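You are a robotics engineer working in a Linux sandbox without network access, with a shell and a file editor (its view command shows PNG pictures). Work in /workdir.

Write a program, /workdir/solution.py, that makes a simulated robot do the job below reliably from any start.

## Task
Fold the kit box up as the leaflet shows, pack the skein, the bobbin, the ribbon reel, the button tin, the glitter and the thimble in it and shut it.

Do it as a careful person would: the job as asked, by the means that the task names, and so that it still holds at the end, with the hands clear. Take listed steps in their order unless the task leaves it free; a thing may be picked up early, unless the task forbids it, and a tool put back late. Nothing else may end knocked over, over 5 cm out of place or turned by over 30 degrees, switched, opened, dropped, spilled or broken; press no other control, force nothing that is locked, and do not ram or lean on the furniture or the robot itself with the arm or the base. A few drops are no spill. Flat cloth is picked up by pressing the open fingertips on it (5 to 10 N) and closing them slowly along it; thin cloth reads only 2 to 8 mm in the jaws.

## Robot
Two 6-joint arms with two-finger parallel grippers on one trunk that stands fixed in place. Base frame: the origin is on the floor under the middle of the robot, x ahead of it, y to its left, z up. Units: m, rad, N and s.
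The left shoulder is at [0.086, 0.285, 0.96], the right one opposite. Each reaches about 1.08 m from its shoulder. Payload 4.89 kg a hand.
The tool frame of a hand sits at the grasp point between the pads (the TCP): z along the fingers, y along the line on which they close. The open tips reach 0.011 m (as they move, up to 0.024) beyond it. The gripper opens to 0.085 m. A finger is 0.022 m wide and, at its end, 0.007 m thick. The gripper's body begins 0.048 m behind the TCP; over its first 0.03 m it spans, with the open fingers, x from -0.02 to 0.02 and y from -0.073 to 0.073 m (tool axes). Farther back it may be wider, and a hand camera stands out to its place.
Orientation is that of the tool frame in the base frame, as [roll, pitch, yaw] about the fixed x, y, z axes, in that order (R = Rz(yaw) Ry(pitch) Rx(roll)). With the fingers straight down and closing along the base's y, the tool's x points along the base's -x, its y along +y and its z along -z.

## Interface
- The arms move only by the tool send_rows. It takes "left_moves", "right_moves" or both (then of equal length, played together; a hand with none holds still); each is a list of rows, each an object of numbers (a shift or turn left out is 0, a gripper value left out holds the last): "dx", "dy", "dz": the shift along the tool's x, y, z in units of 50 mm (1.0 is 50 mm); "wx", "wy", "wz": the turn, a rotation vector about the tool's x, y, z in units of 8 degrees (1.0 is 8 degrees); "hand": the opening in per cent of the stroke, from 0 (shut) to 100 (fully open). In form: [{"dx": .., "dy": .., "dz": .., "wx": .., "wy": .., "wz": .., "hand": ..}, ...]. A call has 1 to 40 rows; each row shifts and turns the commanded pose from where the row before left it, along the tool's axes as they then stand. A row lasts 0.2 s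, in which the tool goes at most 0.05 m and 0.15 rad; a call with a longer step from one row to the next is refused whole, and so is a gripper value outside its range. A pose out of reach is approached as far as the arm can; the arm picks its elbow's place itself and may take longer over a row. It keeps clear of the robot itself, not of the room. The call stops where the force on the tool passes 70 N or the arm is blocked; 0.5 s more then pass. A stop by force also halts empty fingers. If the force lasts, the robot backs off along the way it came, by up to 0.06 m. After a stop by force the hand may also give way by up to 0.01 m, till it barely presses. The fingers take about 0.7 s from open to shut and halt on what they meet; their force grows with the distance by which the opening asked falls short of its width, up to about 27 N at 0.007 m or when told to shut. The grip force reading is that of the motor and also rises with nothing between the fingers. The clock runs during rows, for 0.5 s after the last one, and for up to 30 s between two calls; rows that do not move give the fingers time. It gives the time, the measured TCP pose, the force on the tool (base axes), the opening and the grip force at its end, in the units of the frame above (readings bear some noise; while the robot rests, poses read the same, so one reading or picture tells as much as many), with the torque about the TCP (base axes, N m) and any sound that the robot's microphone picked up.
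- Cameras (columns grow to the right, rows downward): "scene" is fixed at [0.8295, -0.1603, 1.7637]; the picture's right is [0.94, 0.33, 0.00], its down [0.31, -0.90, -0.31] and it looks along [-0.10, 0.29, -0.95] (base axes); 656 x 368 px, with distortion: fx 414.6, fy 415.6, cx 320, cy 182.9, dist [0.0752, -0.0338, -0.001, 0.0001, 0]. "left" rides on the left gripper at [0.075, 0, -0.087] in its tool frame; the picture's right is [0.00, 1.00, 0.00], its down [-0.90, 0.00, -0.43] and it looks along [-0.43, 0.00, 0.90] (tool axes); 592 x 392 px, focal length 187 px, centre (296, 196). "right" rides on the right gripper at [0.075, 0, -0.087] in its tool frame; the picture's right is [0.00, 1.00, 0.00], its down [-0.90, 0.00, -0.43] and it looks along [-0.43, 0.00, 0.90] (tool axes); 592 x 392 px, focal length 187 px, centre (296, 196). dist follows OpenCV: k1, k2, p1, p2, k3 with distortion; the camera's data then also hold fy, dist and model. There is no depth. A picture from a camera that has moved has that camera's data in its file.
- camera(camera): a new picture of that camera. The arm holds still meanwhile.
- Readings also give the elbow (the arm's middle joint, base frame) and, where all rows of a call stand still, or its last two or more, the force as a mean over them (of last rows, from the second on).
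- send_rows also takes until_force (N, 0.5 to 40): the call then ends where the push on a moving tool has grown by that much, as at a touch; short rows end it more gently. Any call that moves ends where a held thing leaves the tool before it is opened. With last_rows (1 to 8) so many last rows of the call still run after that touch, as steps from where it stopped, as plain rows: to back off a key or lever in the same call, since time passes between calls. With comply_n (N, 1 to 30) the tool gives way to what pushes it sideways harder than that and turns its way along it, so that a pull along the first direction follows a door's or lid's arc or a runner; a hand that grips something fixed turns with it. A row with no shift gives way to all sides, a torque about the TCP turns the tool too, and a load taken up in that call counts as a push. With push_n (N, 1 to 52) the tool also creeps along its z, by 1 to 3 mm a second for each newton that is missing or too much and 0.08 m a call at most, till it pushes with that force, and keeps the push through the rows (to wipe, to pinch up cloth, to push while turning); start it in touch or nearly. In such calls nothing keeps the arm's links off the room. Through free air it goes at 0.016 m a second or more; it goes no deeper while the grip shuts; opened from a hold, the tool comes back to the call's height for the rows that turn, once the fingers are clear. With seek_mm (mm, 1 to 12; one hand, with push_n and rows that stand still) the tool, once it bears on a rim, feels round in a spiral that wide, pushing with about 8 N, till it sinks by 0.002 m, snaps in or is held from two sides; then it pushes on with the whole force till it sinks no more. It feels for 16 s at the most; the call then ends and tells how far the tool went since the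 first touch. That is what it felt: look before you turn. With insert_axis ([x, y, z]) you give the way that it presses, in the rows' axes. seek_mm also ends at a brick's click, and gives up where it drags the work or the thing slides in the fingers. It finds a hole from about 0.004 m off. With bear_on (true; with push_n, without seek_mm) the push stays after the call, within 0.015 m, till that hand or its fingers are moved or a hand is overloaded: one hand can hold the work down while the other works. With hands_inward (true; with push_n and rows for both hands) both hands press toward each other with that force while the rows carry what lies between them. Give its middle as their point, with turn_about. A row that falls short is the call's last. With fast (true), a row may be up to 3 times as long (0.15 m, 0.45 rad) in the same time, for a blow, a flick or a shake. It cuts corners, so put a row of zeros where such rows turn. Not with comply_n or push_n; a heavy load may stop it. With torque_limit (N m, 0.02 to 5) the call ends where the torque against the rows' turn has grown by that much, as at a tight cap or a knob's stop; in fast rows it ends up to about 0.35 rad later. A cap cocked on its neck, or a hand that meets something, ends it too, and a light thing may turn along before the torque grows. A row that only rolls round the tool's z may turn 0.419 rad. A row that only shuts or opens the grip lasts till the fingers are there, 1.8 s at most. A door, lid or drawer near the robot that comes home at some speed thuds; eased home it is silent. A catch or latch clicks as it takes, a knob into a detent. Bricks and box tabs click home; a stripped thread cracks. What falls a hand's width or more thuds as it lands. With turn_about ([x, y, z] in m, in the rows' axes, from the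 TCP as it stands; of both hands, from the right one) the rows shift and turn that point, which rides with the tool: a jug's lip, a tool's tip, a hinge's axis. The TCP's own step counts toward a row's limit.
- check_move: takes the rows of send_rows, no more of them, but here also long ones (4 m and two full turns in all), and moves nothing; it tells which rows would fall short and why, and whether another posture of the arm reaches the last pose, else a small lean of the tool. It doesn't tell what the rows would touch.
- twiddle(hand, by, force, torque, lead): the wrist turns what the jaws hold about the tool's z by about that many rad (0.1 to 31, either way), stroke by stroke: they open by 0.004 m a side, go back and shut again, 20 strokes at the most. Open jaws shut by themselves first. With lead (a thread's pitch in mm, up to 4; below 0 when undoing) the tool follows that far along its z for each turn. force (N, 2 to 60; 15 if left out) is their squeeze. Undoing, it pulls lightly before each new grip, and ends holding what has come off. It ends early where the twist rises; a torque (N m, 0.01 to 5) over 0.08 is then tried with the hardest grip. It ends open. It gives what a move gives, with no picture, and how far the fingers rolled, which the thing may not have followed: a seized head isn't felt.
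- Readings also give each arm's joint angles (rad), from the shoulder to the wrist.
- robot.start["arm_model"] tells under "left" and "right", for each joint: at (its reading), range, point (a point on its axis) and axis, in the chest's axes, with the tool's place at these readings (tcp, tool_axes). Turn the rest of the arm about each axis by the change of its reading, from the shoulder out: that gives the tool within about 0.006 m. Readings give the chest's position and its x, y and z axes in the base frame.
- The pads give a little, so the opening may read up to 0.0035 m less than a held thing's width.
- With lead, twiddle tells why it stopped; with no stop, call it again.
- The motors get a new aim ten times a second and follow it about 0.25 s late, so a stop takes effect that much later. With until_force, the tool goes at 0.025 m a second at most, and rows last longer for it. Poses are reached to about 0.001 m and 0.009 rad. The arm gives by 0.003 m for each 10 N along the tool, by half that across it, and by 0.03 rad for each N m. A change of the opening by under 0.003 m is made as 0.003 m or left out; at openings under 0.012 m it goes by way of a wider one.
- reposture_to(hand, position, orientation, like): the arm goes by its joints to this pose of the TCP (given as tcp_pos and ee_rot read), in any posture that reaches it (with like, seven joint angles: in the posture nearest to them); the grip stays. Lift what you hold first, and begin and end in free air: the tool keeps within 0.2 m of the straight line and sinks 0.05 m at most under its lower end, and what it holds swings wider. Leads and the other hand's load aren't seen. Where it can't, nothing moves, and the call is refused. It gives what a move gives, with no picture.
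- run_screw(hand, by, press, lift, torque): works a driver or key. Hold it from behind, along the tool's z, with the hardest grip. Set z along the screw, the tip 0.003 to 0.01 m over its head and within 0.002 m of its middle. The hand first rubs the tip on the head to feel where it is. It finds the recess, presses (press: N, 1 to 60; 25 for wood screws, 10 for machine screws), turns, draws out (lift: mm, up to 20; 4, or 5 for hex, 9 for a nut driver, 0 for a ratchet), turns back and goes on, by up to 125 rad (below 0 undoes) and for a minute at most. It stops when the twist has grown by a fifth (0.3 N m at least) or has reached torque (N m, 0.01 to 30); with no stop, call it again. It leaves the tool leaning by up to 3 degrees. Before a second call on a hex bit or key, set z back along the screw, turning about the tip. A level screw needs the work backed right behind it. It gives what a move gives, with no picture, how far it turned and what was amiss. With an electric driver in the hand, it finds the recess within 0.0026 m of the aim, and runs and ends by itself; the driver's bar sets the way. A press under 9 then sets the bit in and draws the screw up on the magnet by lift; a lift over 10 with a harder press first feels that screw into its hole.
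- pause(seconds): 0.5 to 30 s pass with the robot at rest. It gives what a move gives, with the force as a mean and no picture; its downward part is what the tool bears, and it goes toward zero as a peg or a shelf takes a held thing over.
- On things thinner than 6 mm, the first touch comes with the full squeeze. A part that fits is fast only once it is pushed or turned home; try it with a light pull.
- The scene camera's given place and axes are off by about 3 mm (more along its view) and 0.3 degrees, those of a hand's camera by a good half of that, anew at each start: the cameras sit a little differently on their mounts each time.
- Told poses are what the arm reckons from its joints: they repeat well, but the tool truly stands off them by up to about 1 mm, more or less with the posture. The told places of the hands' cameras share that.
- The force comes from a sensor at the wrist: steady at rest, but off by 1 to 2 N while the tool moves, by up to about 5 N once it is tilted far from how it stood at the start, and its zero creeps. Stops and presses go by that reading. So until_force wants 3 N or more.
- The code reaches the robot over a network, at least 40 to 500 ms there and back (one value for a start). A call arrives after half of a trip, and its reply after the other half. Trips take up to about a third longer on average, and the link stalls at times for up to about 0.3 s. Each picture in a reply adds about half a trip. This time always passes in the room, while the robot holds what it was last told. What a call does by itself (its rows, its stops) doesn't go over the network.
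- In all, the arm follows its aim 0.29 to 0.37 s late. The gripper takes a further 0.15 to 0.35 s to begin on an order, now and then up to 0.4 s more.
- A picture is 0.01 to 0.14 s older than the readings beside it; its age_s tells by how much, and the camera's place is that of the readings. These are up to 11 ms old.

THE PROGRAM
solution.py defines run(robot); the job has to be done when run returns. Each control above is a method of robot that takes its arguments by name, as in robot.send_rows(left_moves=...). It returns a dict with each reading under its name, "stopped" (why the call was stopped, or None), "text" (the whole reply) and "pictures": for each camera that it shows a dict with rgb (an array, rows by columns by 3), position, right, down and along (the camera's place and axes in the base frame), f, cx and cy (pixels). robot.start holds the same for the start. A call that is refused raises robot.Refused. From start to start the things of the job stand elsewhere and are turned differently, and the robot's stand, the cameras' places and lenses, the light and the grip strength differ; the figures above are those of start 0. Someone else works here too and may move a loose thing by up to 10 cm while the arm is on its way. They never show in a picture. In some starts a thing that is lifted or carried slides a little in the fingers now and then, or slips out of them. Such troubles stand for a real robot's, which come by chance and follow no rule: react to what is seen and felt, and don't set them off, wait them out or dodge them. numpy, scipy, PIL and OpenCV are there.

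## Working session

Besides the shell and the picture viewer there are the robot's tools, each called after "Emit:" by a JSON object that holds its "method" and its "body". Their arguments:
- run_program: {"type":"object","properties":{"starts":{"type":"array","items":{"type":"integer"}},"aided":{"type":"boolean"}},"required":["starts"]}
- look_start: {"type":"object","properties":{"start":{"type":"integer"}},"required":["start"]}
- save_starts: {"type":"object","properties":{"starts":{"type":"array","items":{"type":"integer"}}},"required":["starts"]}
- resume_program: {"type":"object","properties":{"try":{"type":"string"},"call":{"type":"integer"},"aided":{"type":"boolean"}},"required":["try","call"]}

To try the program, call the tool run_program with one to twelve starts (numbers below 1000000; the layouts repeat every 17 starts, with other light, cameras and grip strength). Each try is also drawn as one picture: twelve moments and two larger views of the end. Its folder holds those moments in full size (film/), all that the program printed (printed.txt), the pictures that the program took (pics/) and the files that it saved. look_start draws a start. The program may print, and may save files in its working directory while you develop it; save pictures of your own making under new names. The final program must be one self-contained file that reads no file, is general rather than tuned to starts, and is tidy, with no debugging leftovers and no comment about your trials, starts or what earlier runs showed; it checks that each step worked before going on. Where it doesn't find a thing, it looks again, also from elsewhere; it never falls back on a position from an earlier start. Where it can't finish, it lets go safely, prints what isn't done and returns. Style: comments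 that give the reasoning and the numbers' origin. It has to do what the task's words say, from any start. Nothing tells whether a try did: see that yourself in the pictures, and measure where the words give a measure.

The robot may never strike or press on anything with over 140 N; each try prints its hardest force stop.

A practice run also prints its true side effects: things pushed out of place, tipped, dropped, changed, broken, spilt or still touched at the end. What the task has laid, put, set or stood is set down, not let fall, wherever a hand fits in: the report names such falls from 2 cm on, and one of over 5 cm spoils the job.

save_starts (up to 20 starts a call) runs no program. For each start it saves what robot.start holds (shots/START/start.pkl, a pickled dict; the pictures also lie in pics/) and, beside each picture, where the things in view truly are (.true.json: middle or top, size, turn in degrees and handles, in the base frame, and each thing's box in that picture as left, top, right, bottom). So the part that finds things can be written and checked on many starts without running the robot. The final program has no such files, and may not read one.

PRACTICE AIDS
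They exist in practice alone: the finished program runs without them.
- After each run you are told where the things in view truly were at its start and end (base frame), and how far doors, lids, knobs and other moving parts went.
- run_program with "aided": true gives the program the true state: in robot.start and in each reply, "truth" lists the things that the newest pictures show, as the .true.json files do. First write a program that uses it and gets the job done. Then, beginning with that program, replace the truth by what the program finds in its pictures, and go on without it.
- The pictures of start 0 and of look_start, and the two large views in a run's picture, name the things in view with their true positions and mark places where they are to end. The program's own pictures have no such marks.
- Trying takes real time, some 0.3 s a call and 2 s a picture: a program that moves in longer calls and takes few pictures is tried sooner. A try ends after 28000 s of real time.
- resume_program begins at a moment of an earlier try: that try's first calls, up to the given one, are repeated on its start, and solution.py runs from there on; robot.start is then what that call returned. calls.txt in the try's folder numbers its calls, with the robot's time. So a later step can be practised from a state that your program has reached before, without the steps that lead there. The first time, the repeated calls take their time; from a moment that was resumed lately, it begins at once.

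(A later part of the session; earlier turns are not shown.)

```bash
cd /workdir && cat src/e_see.py src/f_room.py
```

```text
# ---------------------------------------------------------------------------------------------
# Pictures
# ---------------------------------------------------------------------------------------------

class Picture:
    """One picture, without lens distortion and colour cast, and what the arms hide of it."""

    def __init__(self, shot, camera, arms, mounts):
        self.camera, self.mounts = camera, mounts
        self.focal = vec(shot['f'], shot.get('fy', shot['f']))
        self.centre = vec(shot['cx'], shot['cy']) - 0.5     # pixels are counted at their middles
        axes = np.column_stack([shot['right'], shot['down'], shot['along']])
        self.told = frame(1000 * vec(*shot['position']), Rotation.from_matrix(axes).as_matrix())
        rgb = np.asarray(shot['rgb'], np.float32)
        clear = np.ones(rgb.shape[:2], np.float32)
        if shot.get('dist') is not None:
            lens = np.array([[self.focal[0], 0, self.centre[0]], [0, self.focal[1], self.centre[1]],
                             [0, 0, 1]])
            rgb, clear = (cv2.undistort(image, lens, vec(*shot['dist'])) for image in (rgb, clear))
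        self.clear = ((clear > 0.99) & ~self.hidden_by(arms, clear.shape)).astype(np.float32)
        # Table, walls and leaflet are all nearly white, and fill most of the bright part.
        pixels = rgb[::4, ::4].reshape(-1, 3)
        pale = pixels[(pixels.min(1) > 0.6 * pixels.max(1)) & (pixels.max(1) < 250)]
        pale = pale[pale.sum(1) >= np.median(pale.sum(1))] if len(pale) > 50 else np.ones((1, 3))
        white = np.median(pale, axis=0)
        self.rgb = (rgb * white.mean() / white).astype(np.float32)
        # The card's red: above 0.4 in light and shade alike, and under 0.2 for all around it.
        red, green, _ = cv2.split(cv2.GaussianBlur(self.rgb, (0, 0), 0.6))
        self.excess = red - green
        self.redness = self.excess / (red + green + 20)

    @property
    def pose(self):
        """The camera's pose, corrected by what is known of how it sits on its mount."""
        mount = self.mounts[self.camera]
        return self.told @ frame(mount[:3], Rotation.from_rotvec(mount[3:], degrees=True).as_matrix())

    def hidden_by(self, arms, shape):
        columns, rows = np.meshgrid(np.arange(1.5, shape[1], 4), np.arange(1.5, shape[0], 4))
        rays = self.rays(np.stack([columns, rows], -1)).astype(np.float32)
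        hidden = np.zeros(rows.shape, np.float32)
        for spheres in arms:
            for centre, radius in zip(spheres[0] - self.pose[:3, 3], RADII):
                if norm(centre) > radius + 15:      # nearer ones are the camera's own housing
                    hidden[rays @ centre > math.sqrt(centre @ centre - radius ** 2)] = 1
        return cv2.resize(hidden, shape[::-1]) > 0.1

    def rays(self, pixels):
        flat = (pixels - self.centre) / self.focal
        rays = np.concatenate([flat, np.ones_like(flat[..., :1])], -1) @ self.pose[:3, :3].T
        return rays / norm(rays)[..., None]

    def project(self, points):
        """Pixels of points; those behind the camera land far outside the picture."""
        local = carry(invert(self.pose), points)
        pixels = local[..., :2] / np.maximum(local[..., 2:], 1) * self.focal + self.centre
        return np.where(local[..., 2:] > 1, pixels.clip(-9999, 9999), -9999)

    def on_level(self, pixels, height):
        """The points at a height that these pixels show."""
        rays, eye = self.rays(pixels), self.pose[:3, 3]
        return eye + rays * ((height - eye[2]) / np.minimum(rays[..., 2], -1e-3))[..., None]


def sample(image, pixels):
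    """Values of an image at (rows, columns, 2) pixels; zero outside it."""
    return cv2.remap(image, pixels.astype(np.float32), None, cv2.INTER_LINEAR)


def grid(pose, xs, ys):
    """Points (rows along y, columns along x) in the x-y plane of a pose."""
    x, y = np.meshgrid(xs, ys)
    return carry(pose, np.stack([x, y, 0 * x], -1))


# ---------------------------------------------------------------------------------------------
# Finding the box
# ---------------------------------------------------------------------------------------------

def edge_points(outline):
    """Points 4 apart on an outline, away from its corners, and the outward normal at each."""
    points, normals = [], []
    sense = np.sign(cv2.contourArea(outline.astype(np.float32), oriented=True))
    for a, b in zip(outline, np.roll(outline, -1, axis=0)):
        length = norm(b - a)
        if length > 12:
            along = (b - a) / length
            for distance in span(4, length - 4, 4):
                points.append(a + distance * along)
                normals.append(sense * vec(along[1], -along[0]))
    return np.array(points), np.array(normals)


def panel_map():
    """The flat blank at 2 pixels a mm, each panel filled with its number (from 1)."""
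    image = np.zeros((600, 1100), np.uint8)
    for number, (_, _, _, outline) in enumerate(PANELS.values(), 1):
        corners = np.round(16 * (2 * (outline - MAP_CORNER) - 0.5)).astype(np.int32)
        cv2.fillPoly(image, [corners], number, shift=4)
    return image


MAP_CORNER = vec(-350, -150)
PANEL_MAP = panel_map()
EDGES = {name: edge_points(panel[3]) for name, panel in PANELS.items()}
POSE = ('x', 'y', 'z', 'yaw')


def lineage(name):
    return [name] + lineage(PANELS[name][0]) if name else []


def cast(frames, eye, rays):
    """What rays from `eye` meet of the box: the number of the panel whose face they meet (0 for
    none, -1 for a cut edge of the card), and how far away."""
    met, depth = np.zeros(len(rays), int), np.full(len(rays), np.inf)
    for number, pose in enumerate(frames.values(), 1):
        start, along = carry(invert(pose), eye), rays @ pose[:3, :3]
        heights = vec(CARD, CARD / 2, 0) if start[2] > CARD / 2 else vec(0, CARD / 2, CARD)
        far = (heights[:, None] - start[2]) / np.where(along[:, 2] == 0, 1e-9, along[:, 2])
        cell = (2 * (start[:2] + far[..., None] * along[:, :2] - MAP_CORNER)).clip(0, (1099, 599))
        cell = cell.astype(int)
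        inside = (PANEL_MAP[cell[..., 1], cell[..., 0]] == number) & (far > 0)
        far = np.where(inside, far, np.inf).min(0)
        nearer = far < depth
        met[nearer], depth[nearer] = np.where(inside[0], number, -1)[nearer], far[nearer]
    return met, depth


def visible_edges(box, picture, names):
    """The points on these panels' edges where a picture should step from red to not red:
    their panels, places, pixels and the outward normals in the picture."""
    frames, eye = box.panel_frames(), picture.pose[:3, 3]
    order, parts = list(PANELS), []
    for name in names:
        points, normals = EDGES[name]
        face = CARD if carry(invert(frames[name]), eye)[2] > CARD / 2 else 0
        trio = np.stack([points, points + normals, points + normals[:, ::-1] * (1, -1)])
        parts.append((np.full(len(points), order.index(name) + 1),
                      carry(frames[name], np.insert(trio, 2, face, axis=2))))
    numbers, places = np.concatenate([p[0] for p in parts]), np.hstack([p[1] for p in parts])
    pixels, outward, along = picture.project(places)
    normals = (along - pixels)[:, ::-1] * (1, -1)
    normals *= (np.sign(dot(normals, outward - pixels)) / np.maximum(norm(normals), 1e-9))[:, None]
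    near = pixels[:, None] + vec(-3, 0, 3)[:, None] * normals[:, None]
    keep = sample(picture.clear, near).min(1) > 0.9
    numbers, places, pixels, normals = numbers[keep], places[0][keep], pixels[keep], normals[keep]
    probes = np.vstack([pixels + offset * normals for offset in (-3, -1, 0.7, 1.8)])
    met = cast(frames, eye, picture.rays(probes))[0].reshape(4, -1)
    keep = (met[0] == numbers) & (met[1] == numbers) & (met[2] <= 0) & (met[3] <= 0)
    return numbers[keep], places[keep], pixels[keep], normals[keep]


def red_steps(picture, pixels, normals, search):
    """How far along each normal the nearest step from red to not red lies; NaN if not within
    `search` pixels.  The step is placed by red minus green, which blur does not shift."""
    if not len(pixels):
        return np.zeros(0)
    offsets = np.arange(-search - 2.5, search + 2.6, 0.5)
    lines = pixels[:, None] + offsets[:, None] * normals[:, None]
    excess, redness = sample(picture.excess, lines), sample(picture.redness, lines)
    fall = excess[:, 2:-6] + excess[:, 3:-5] - excess[:, 5:-3] - excess[:, 6:-2]
    before, peak, after = fall[:, :-2], fall[:, 1:-1], fall[:, 2:]
    inside = np.maximum(redness[:, :-10], redness[:, 1:-9])
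    outside = np.minimum(redness[:, 7:-3], redness[:, 10:])
    found = ((peak >= before) & (peak > after) & (inside > 0.25) & (outside < 0.7 * inside)
             & (peak > 0.3 * excess[:, 1:-9]) & (sample(picture.clear, lines)[:, 10:] > 0.5))
    at = offsets[5:-5] + 0.25 * (after - before) / np.maximum(2 * peak - before - after, 1e-6)
    nearest = np.where(found, np.abs(at), np.inf).argmin(1)
    rows = np.arange(len(at))
    return np.where(found[rows, nearest], at[rows, nearest], np.nan)


def edge_tally(box, pictures, names):
    """How many edge points of these panels the pictures bear out, and how many they should."""
    misses = np.concatenate([red_steps(picture, *visible_edges(box, picture, names)[2:], 2)
                             for picture in pictures])
    return np.nansum(np.exp(-(misses / 1.5) ** 2)), len(misses)


def fit_box(box, pictures, doubt, names=PANELS, searches=(8, 4, 2, 2), mounts=None):
    """Move and bend a copy of `box` till the edges of the named panels lie on those seen.

    `doubt` holds the standard error of each part of the pose and each angle that may change;
    `mounts`, that of a camera's six mount errors if they are to be found as well.  Returns the
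    box and the standard errors that are left.
    """
    box, keys = copy.deepcopy(box), list(doubt)
    cameras = sorted({picture.camera for picture in pictures}) if mounts is not None else []
    prior = 1 / np.concatenate([list(doubt.values()), *[mounts] * len(cameras)]) ** 2
    total, radian = np.zeros(len(prior)), math.radians(1)
    for search in searches:
        frames, slopes, misses = box.panel_frames(), [], []
        for picture in pictures:
            numbers, places, pixels, normals = visible_edges(box, picture, names)
            miss = red_steps(picture, pixels, normals, search)
            # `pull` is the change of the miss for a shift of the point, first in the camera's axes.
            local = carry(invert(picture.pose), places)
            pull = normals * picture.focal / local[:, 2:]
            pull = np.column_stack([pull, -dot(pull, local[:, :2]) / local[:, 2]])
            by_mount = -np.hstack([pull, radian * np.cross(local, pull)])
            pull = pull @ picture.pose[:3, :3].T
            slope = dict(zip(POSE, [*pull.T, radian * np.cross(places - box.origin, pull)[:, 2]]))
            for name in set(keys) & set(PANELS):
                _, crease, out, _ = PANELS[name]
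                axis = frames[name][:3, :3] @ vec(out[1], -out[0], 0)
                moves = np.array([False] + [name in lineage(other) for other in PANELS])[numbers]
                lever = places - carry(frames[name], crease)
                slope[name] = moves * radian * (np.cross(lever, pull) @ axis)
            slopes.append(np.column_stack([slope[key] for key in keys] + [
                by_mount * (camera == picture.camera) for camera in cameras]))
            misses.append(miss)
        slopes, misses = np.vstack(slopes), np.concatenate(misses)
        slopes, misses = slopes[np.isfinite(misses)], misses[np.isfinite(misses)]
        # Least squares that lets go of wrong matches step by step.  Neighbouring points err
        # alike, so each one counts as if it were good to 1.5 pixels only.
        change = np.zeros(len(prior))
        for width in np.geomspace(search, 0.7, 8):
            weights = (1 + ((misses - slopes @ change) / width) ** 2) ** -2 / 1.5 ** 2
            information = slopes.T * weights @ slopes + np.diag(prior)
            change = np.linalg.solve(information, slopes.T @ (weights * misses) - prior * total)
        total += change
        for key, amount in zip(keys, change):
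            if key in PANELS:
                box.angle[key] += amount
            elif key == 'yaw':
                box.yaw += amount
            else:
                box.origin[POSE.index(key)] += amount
        for camera, amount in zip(cameras, change[len(keys):].reshape(-1, 6)):
            pictures[0].mounts[camera] += amount
    return box, dict(zip(keys, np.sqrt(np.diag(np.linalg.inv(information)))))


def red_map(pictures, points):
    """Seen from above: 1 where these points show red, -1 where they do not, 0 where unseen."""
    votes = seen = 0
    for picture in pictures:
        pixels = picture.project(points)
        clear = sample(picture.clear, pixels)
        votes = votes + clear * np.clip((sample(picture.redness, pixels) - 0.25) / 0.1, -1, 1)
        seen = seen + clear
    return (votes / np.maximum(seen, 1)).astype(np.float32)


def search_box(box, pictures, yaws, middle, far):
    """The box where its outline from above best covers red and is ringed by not red, among these
    yaws and within `far` of `middle`."""
    cell, half = 4, 95      # the blank reaches 355 from the floor's middle, and the ring 20 more
    offsets = np.arange(-far // cell - half, far // cell + half + 1) * cell
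    seen = red_map(pictures, grid(frame(vec(*middle[:2], box.origin[2])), offsets, offsets))
    best = (-np.inf, None)
    for yaw in yaws:
        trial = box.bent({})
        trial.origin, trial.yaw = vec(0, 0, 0), yaw
        shape = np.zeros((2 * half + 1,) * 2, np.float32)
        for corners in trial.corners().values():
            cv2.fillPoly(shape, [np.round(8 * (corners[:, :2] / cell + half)).astype(np.int32)], 1,
                         shift=3)
        scores = cv2.matchTemplate(seen, 2 * shape - cv2.dilate(shape, np.ones((11, 11))),
                                   cv2.TM_CCORR)
        _, score, _, (column, row) = cv2.minMaxLoc(scores)
        if score > best[0]:
            trial.origin = vec(*middle[:2] + offsets[[column + half, row + half]], box.origin[2])
            best = score, trial
    return best[1]


# ---------------------------------------------------------------------------------------------
# Finding the table and the leaflet
# ---------------------------------------------------------------------------------------------

def best_place(score, middle, yaw, far, wide):
    """The level frame that scores best within `far` of `middle` and `wide` of `yaw`, on ever finer
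    grids.  score(origins, axes, step) rates many origins for one turn."""
    step = 18
    while step > 1:
        offsets = span(-far, far, step)
        origins = grid(frame(middle), offsets, offsets).reshape(-1, 3)
        best = -np.inf
        for angle in yaw + span(-wide, wide, step / 4):
            scores = score(origins, turn(UP, angle), step)
            if scores.max() > best:
                best, found = scores.max(), (origins[scores.argmax()], angle)
        (middle, yaw), far, wide, step = found, 2 * step, step / 2, step / 2
    return level(middle, yaw), best


def mean_seen(pictures, values):
    """For each row, the mean over its points of what the pictures that show them give.
    values(picture) returns them, and how clear the view of each is."""
    pairs = [values(picture) for picture in pictures]
    total = sum(value * clear for value, clear in pairs)
    return (total / np.maximum(sum(clear for _, clear in pairs), 1)).mean(1)


def find_table(pictures, box):
    """The table's near right corner, from the fall in brightness over its near and right edge.
    The blank lies roughly along the table with its lid toward the robot."""
    edge = np.array([(x, 0, 0, 0, 1, 0) for x in span(20, 700, 40)]
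                    + [(0, y, 0, 1, 0, 0) for y in span(20, 660, 40)])
    # The brightest channel makes the red card as bright as the table.
    light = {picture: np.log(picture.rgb.max(2) + 15) for picture in pictures}

    def score(origins, axes, step):
        def fall(picture):
            inner, outer = (picture.project(origins[:, None] + (edge[:, :3] + way * edge[:, 3:])
                                            @ axes.T) for way in vec(1, -1) * max(step, 4))
            value = sample(light[picture], inner) - sample(light[picture], outer)
            return value.clip(-0.6, 0.6), sample(picture.clear, inner) * sample(picture.clear, outer)
        return mean_seen(pictures, fall)

    return best_place(score, carry(box.frame, (-400, -200, 0)), box.yaw, 330, 45)[0]


# The middles of the leaflet's eleven drawings, and bare paper between and around them: x along the
# foot from its middle, y up the board.
DRAWINGS = [(-153, 219), (-53, 225), (49, 224), (148, 224), (-152, 140), (-51, 141), (50, 140),
            (152, 137), (-152, 51), (-25, 51), (128, 46)]
BARE_PAPER = [(-103, 200), (-2, 200), (99, 200), (-205, 180), (205, 180), (-100, 100), (0, 100),
              (100, 100), (-92, 20), (62, 50), (195, 50), (-205, 90), (0, 280), (-150, 275)]


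def find_leaflet(pictures, box):
    """The leaflet's frame, from the pattern of its red drawings; None if that is not seen."""
    points = np.insert(np.array(DRAWINGS + BARE_PAPER, float), 2, 0, axis=1)
    points = points @ turn((1, 0, 0), 90 - LEAFLET_LEAN).T
    sign = np.repeat([1, -1], [len(DRAWINGS), len(BARE_PAPER)])
    ink = {}
    for picture in pictures:
        # Blurred by about 14 on the board, a drawing is reddest at its middle.
        blur = 14 * picture.focal[0] / max(norm(picture.pose[:3, 3] - box.origin), 350)
        red = np.clip((picture.redness - 0.06) / 0.08, 0, 1) * picture.clear
        ink[picture] = (2 * cv2.GaussianBlur(red, (0, 0), blur)
                        / np.maximum(cv2.GaussianBlur(picture.clear, (0, 0), blur), 0.1) - 1)

    def score(origins, axes, step):
        def match(picture):
            pixels = picture.project(origins[:, None] + points @ axes.T)
            return sign * sample(ink[picture], pixels), sample(picture.clear, pixels)
        return mean_seen(pictures, match)

    leaflet, match = best_place(score, box.origin, 0, 560, 180)
    return leaflet if match > 0.55 else None
```

```bash
cd /workdir && cat build.py d_log.py d_survey.py dev.py fake.py lay.py mont.py; ls; ls runs | tail -20; nproc; free -g
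```

```text
import glob,sys
src=''.join(open(f).read() for f in sorted(glob.glob('/workdir/src/*.py')))
open('/workdir/core.py','w').write(src.rstrip()+'\n')
if len(sys.argv)>1:
    extra=''.join(open(f).read() for f in sys.argv[1:] if f!='final')
    open('/workdir/solution.py','w').write(src.rstrip()+'\n'+extra)


# ---- development harness (not part of the final program) ----
import pickle,traceback,base64,builtins,time
np.set_printoptions(suppress=True,precision=1,linewidth=200)
REC=[]; NCALL=[0]; JOB=[None]; STATES={}; TRUTH={}
def log(*a):
    with open('log.txt','a') as f: builtins.print(*a,file=f)
_call=RealHands.call
def _logged(self,control,**kw):
    r=_call(self,control,**kw); NCALL[0]+=1
    if control=='camera':
        tt=r.get('truth') or []; tt=tt.get('things',tt) if isinstance(tt,dict) else tt
        TRUTH.clear(); TRUTH.update({t['name']:t for t in tt})
        REC.append(dict({k:v for k,v in {**self.reply,**r}.items() if k not in('arm_model','pictures')},n=NCALL[0],box=box_state(self.room.box),mounts=copy.deepcopy(JOB[0].mounts),
            pictures={c:{k:v for k,v in s.items() if k!='rgb'} for c,s in r['pictures'].items()}))
        log(NCALL[0],'  pic',kw['camera'],true_line(self.room.box))
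    else:
        ex=[l[:170] for l in r['text'].split('\n') if l and not l.startswith(('left','right','chest','time_s')) and 'as much as was asked' not in l]
        out=[]
        for s in OTHER:
            if s+'_moves' in kw or norm(self.force(s))>3:
                p=carry(self.measured(s),TIP); f=self.force(s); b=self.room.box
                if b is not None: p=carry(invert(b.frame),p); f=f@b.frame[:3,:3]
                out.append(f"{s[0].upper() if s+'_moves' in kw else s[0]}{p.round(1)} F{f.round(0)} w{self.width(s):.0f}")
        log(NCALL[0],'t%.0f'%r['time_s'],' '.join(out),('STOP '+str(r['stopped'])) if r['stopped'] else '',ex or '')
    return r
RealHands.call=_logged
def box_state(b): return None if b is None else (b.origin.copy(),b.yaw,dict(b.angle))
TNAME={'right side':'left side','left side':'right side','right front ear':'left front ear','left front ear':'right front ear','right back ear':'left back ear','left back ear':'right back ear','right wing':'left lid wing','left wing':'right lid wing','flap':'lid flap'}
def short(n): return ''.join(w[0] for w in n.split()) if ' ' in n else n
def true_line(b):
    if not TRUTH or b is None: return ''
    out=[]
    if 'kit box' in TRUTH:
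        t=TRUTH['kit box']; out.append(f"true@{carry(invert(b.frame),1000*vec(*t['centre']))[:2]} {wrap(t['yaw']-90-b.yaw):.1f} tilt{t['tilt']}")
    for n in PANELS:
        t=TRUTH.get('kit box '+TNAME.get(n,n))
        if t and 'now' in t and abs(t['now'])>1: out.append(f"{short(n)}={t['now']:.0f}")
    return ' '.join(out)
def mark(name):
    j=JOB[0]; log('=====',name,'call',NCALL[0])
    st={k:v for k,v in j.__dict__.items() if k not in('hands','room')}
    room=dict(j.room.__dict__); room['box']=box_state(j.room.box); room['things']={n:dict(t.__dict__) for n,t in j.room.things.items()}
    STATES[name]=dict(n=NCALL[0],job=copy.deepcopy(st),room=copy.deepcopy(room),pose=dict(j.hands.pose),opening=dict(j.hands.opening),zero=dict(j.hands.zero))
    pickle.dump(STATES,open('states.pkl','wb')); pickle.dump(REC,open('rec.pkl','wb'))
def restore(robot,st):
    extra='left_tcp_pos' not in robot.start
    class R:
        Refused=robot.Refused
        start=robot.pause(seconds=0.5) if extra else robot.start
        def __getattr__(s,k): return getattr(robot,k)
    j=Job(R()); JOB[0]=j; j.__dict__.update(st['job']); j.room.__dict__.update(st['room']); NCALL[0]=st['n']+extra
    o,y,a=st['room']['box']; j.room.box=Box(o,y); j.room.box.angle=a
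    j.room.things={}
    for n,d in st['room']['things'].items(): t=Thing.__new__(Thing); t.__dict__.update(d); j.room.things[n]=t
    j.hands.pose,j.hands.opening,j.hands.zero=st['pose'],st['opening'],st['zero']
    return j
def guarded(f):
    def run(robot):
        try: f(robot)
        except Exception:
            log(traceback.format_exc()); builtins.print(traceback.format_exc()[-500:])
        pickle.dump(REC,open('rec.pkl','wb'))
    return run
@guarded
def run(robot):
    job=Job(robot); H=job.hands; room=job.room; JOB[0]=job
    P=job.pictures_in(robot.start)
    H.move({s:[shifted(H.pose[s],UP*max(5,room.top+330-H.pose[s][2,3]))] for s in OTHER},step=45)
    b=search_box(Box((0,0,740),0),P,range(-180,180,4),vec(600,100),560)
    b,sd=fit_box(b,P,dict(x=20,y=20,z=20,yaw=5),mounts=MOUNT_DOUBT); room.box=b
    room.table=find_table(P,b); room.leaflet=find_leaflet(P,b); T={}
    for side,cam in ((LEFT,-90),(LEFT,90),(RIGHT,90),(RIGHT,-90)):
        p=job.view(carry(b.frame,(-30,0,0)),260 if room.leaflet is not None else 430,[side],[b.yaw+cam+d for d in (0,-20,20)])
        if p: P.append(p)
        if room.leaflet is None: room.leaflet=find_leaflet(P,b)
        T.update(TRUTH)
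    p=job.view(carry(room.table,(720,200,0)),280); T.update(TRUTH)
    names=['skein','bobbin','ribbon reel','button tin','glitter','thimble']
    for n in names:
        if n in T: job.view(1000*vec(*T[n]['centre']),170)
from core import *
import core,json,pickle,glob,time,lay
np.set_printoptions(suppress=True,precision=2,linewidth=200)
def mounts0(): return {c:np.zeros(6) for c in (LEFT,RIGHT,'scene')}
def pose_of(d,h): return frame(np.array(d[h+'_tcp_pos'])*1000,Rotation.from_euler('xyz',d[h+'_ee_rot']).as_matrix())
def arms_of(d): return [Posture(h,pose_of(d,h)).spheres(min(85,d[h+'_width']*1000)) for h in (LEFT,RIGHT)]
def start_pics(i):
    d=pickle.load(open(f'/workdir/shots/{i}/start.pkl','rb')); m=mounts0()
    return [Picture(s,c,arms_of(d),m) for c,s in d['pictures'].items()]
def shot(prefix):
    c=json.load(open(prefix+'.json')); c['rgb']=cv2.imread(prefix+'.png')[:,:,::-1].copy(); return c
def draw(pic,box=None,k=2,mask=True):
    im=np.clip(pic.rgb,0,255).astype(np.uint8)[:,:,::-1].copy()
    if mask: im[pic.clear<0.5,0]=np.clip(im[pic.clear<0.5,0].astype(int)+70,0,255)
    im=cv2.resize(im,None,fx=k,fy=k,interpolation=cv2.INTER_CUBIC)
    if box is not None:
        n,pl,px,nr=visible_edges(box,pic,PANELS); m=red_steps(pic,px,nr,2)
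        for p,mm in zip(px,m):
            cv2.circle(im,tuple(np.round(((p+0.5)*k-0.5)*8).astype(int).tolist()),8,(0,255,0) if abs(mm)<1 else (0,255,255) if abs(mm)<3 else (255,0,255),-1,cv2.LINE_AA,3)
    return im
def sheet(ims,cols,path='/workdir/tmp/a.png'):
    H=max(i.shape[0] for i in ims); W=max(i.shape[1] for i in ims); out=np.zeros((H*-(-len(ims)//cols),W*cols,3),np.uint8)
    for k,i in enumerate(ims): out[H*(k//cols):H*(k//cols)+i.shape[0],W*(k%cols):W*(k%cols)+i.shape[1]]=i
    cv2.imwrite(path,out)
import pickle,numpy as np,copy
from scipy.spatial.transform import Rotation
class Fake:
    class Refused(Exception): pass
    def __init__(s,i):
        s.start=pickle.load(open(f'/workdir/shots/{i}/start.pkl','rb')); s.r={k:v for k,v in s.start.items() if k not in('pictures','arm_model')}; s.n=0; s.pics=0
        s.P={h:(np.array(s.r[h+'_tcp_pos']),Rotation.from_euler('xyz',s.r[h+'_ee_rot'])) for h in('left','right')}
    def send_rows(s,**kw):
        s.n+=1
        for h in('left','right'):
            rows=kw.get(h+'_moves')
            if not rows: continue
            assert 1<=len(rows)<=40; n=len(rows); p,R=s.P[h]
            for r in rows:
                d=np.array([r[k] for k in('dx','dy','dz')])*.05; w=np.radians(8*np.array([r[k] for k in('wx','wy','wz')]))
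                assert np.linalg.norm(d)<=.05 and np.linalg.norm(w)<=.15
                p=p+R.apply(d); R=R*Rotation.from_rotvec(w)
                if 'hand' in r: s.r[h+'_width']=r['hand']*.00085
            s.P[h]=p,R; s.r[h+'_tcp_pos']=list(p); s.r[h+'_ee_rot']=list(R.as_euler('xyz'))
        s.r['time_s']+=.2*n+.8; s.r['text']=''; return dict(s.r,pictures={})
    def pause(s,seconds): s.r['time_s']+=seconds+.3; return dict(s.r,pictures={})
    def camera(s,camera): s.pics+=1; return dict(text='',stopped=None,pictures={camera:s.start['pictures'][camera]})
import json,glob,cv2,numpy as np
from tools import *
def truth(i):
    T={}
    for f in glob.glob(f'shots/{i}/pics/*.true.json'):
        for t in json.load(open(f))['things']: T[t['name']]=t
    return T
if __name__=='__main__':
  ims=[]
  for i in range(17):
    c=load(f'shots/{i}/pics/000_scene'); T=truth(i)
    res=0.0036
    im=rect(c,(0,0),0,(-0.05,1.35),(-0.8,0.95),res,0.74)[:,:,::-1].copy()
    px=lambda p:(int((p[0]+0.05)/res),int((0.95-p[1])/res))
    for y in (-.42,.42):
        cv2.circle(im,px((0.06,y)),4,(255,0,0),-1); cv2.circle(im,px((0.06,y)),int(.925/res),(255,0,0),1)
    for n,t in T.items():
        if n=='leaflet':
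            r=cv2.boxPoints(((t['centre'][0],t['centre'][1]),(t['size'][0],t['size'][1]),t['yaw'])); cv2.polylines(im,[np.array([px(p) for p in r])],True,(0,200,0),1)
        elif not n.startswith('kit'): cv2.circle(im,px(t['centre']),5,(255,0,255),1)
    cv2.putText(im,str(i),(5,25),0,0.8,(0,255,255),2); ims.append(im)
    b=T['kit box']; l=T.get('leaflet')
    print(i,b['centre'][:2],b['yaw']-90,l and (l['centre'][:2],l['yaw']),len([n for n in T if not n.startswith('kit')]))
  ims.append(ims[0]*0)
  cv2.imwrite('tmp/a.png',np.vstack([np.hstack(ims[i:i+5]) for i in (0,5)]))
  ims+=[ims[0]*0]*2
  cv2.imwrite('tmp/b.png',np.vstack([np.hstack(ims[i:i+4]) for i in (10,14)]))
import sys,glob,cv2,numpy as np
# mont.py run cols scale names...
run=glob.glob(f'/workdir/runs/{sys.argv[1]}*')[0]; cols=int(sys.argv[2]); sc=float(sys.argv[3])
fs=sorted(glob.glob(run+'/pics/*.png'))
fs=[f for f in fs if '/000_' not in f]
sel=sys.argv[4:]
if sel and sel[0].startswith('last'): fs=fs[-int(sel[0][4:]):]
elif sel and ':' in sel[0]: a,b=sel[0].split(':'); fs=fs[int(a or 0):(int(b) if b else None)]
elif sel: fs=[fs[int(i)] for i in sel]
ims=[]
for f in fs:
    im=cv2.imread(f); c=np.zeros((392,656 if any('scene' in g for g in fs) else 592,3),np.uint8); c[:im.shape[0],:im.shape[1]]=im
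    c=cv2.resize(c,None,fx=sc,fy=sc,interpolation=cv2.INTER_CUBIC if sc>1 else cv2.INTER_AREA)
    cv2.putText(c,f.split('/')[-1][:-4],(4,16),0,0.55,(0,255,255),1); ims.append(c)
while len(ims)%cols: ims.append(ims[0]*0)
cv2.imwrite('/workdir/tmp/a.png',np.vstack([np.hstack(ims[i:i+cols]) for i in range(0,len(ims),cols)]))
build.py
core.py
d_log.py
d_survey.py
dev.py
e.py
fake.py
kin.py
lay.py
lib0.py
mk.py
mont.py
p.sh
pics
runs
shots
solution.py
src
start0
t_find.py
t_leaf.py
t_room.py
t_sph.py
tmp
tools.py
022_start0
023_start0
024_start0
025_start0
026_start0
027_start0
028_start0
029_start0
030_start0
031_start0
031_start11
031_start7
031_start9
032_start0
032_start14
032_start7
032_start9
033_start0
033_start7
033_start9
2
               total        used        free      shared  buff/cache   available
Mem:               3           0           3           0           0           3
Swap:              0           0           0
```

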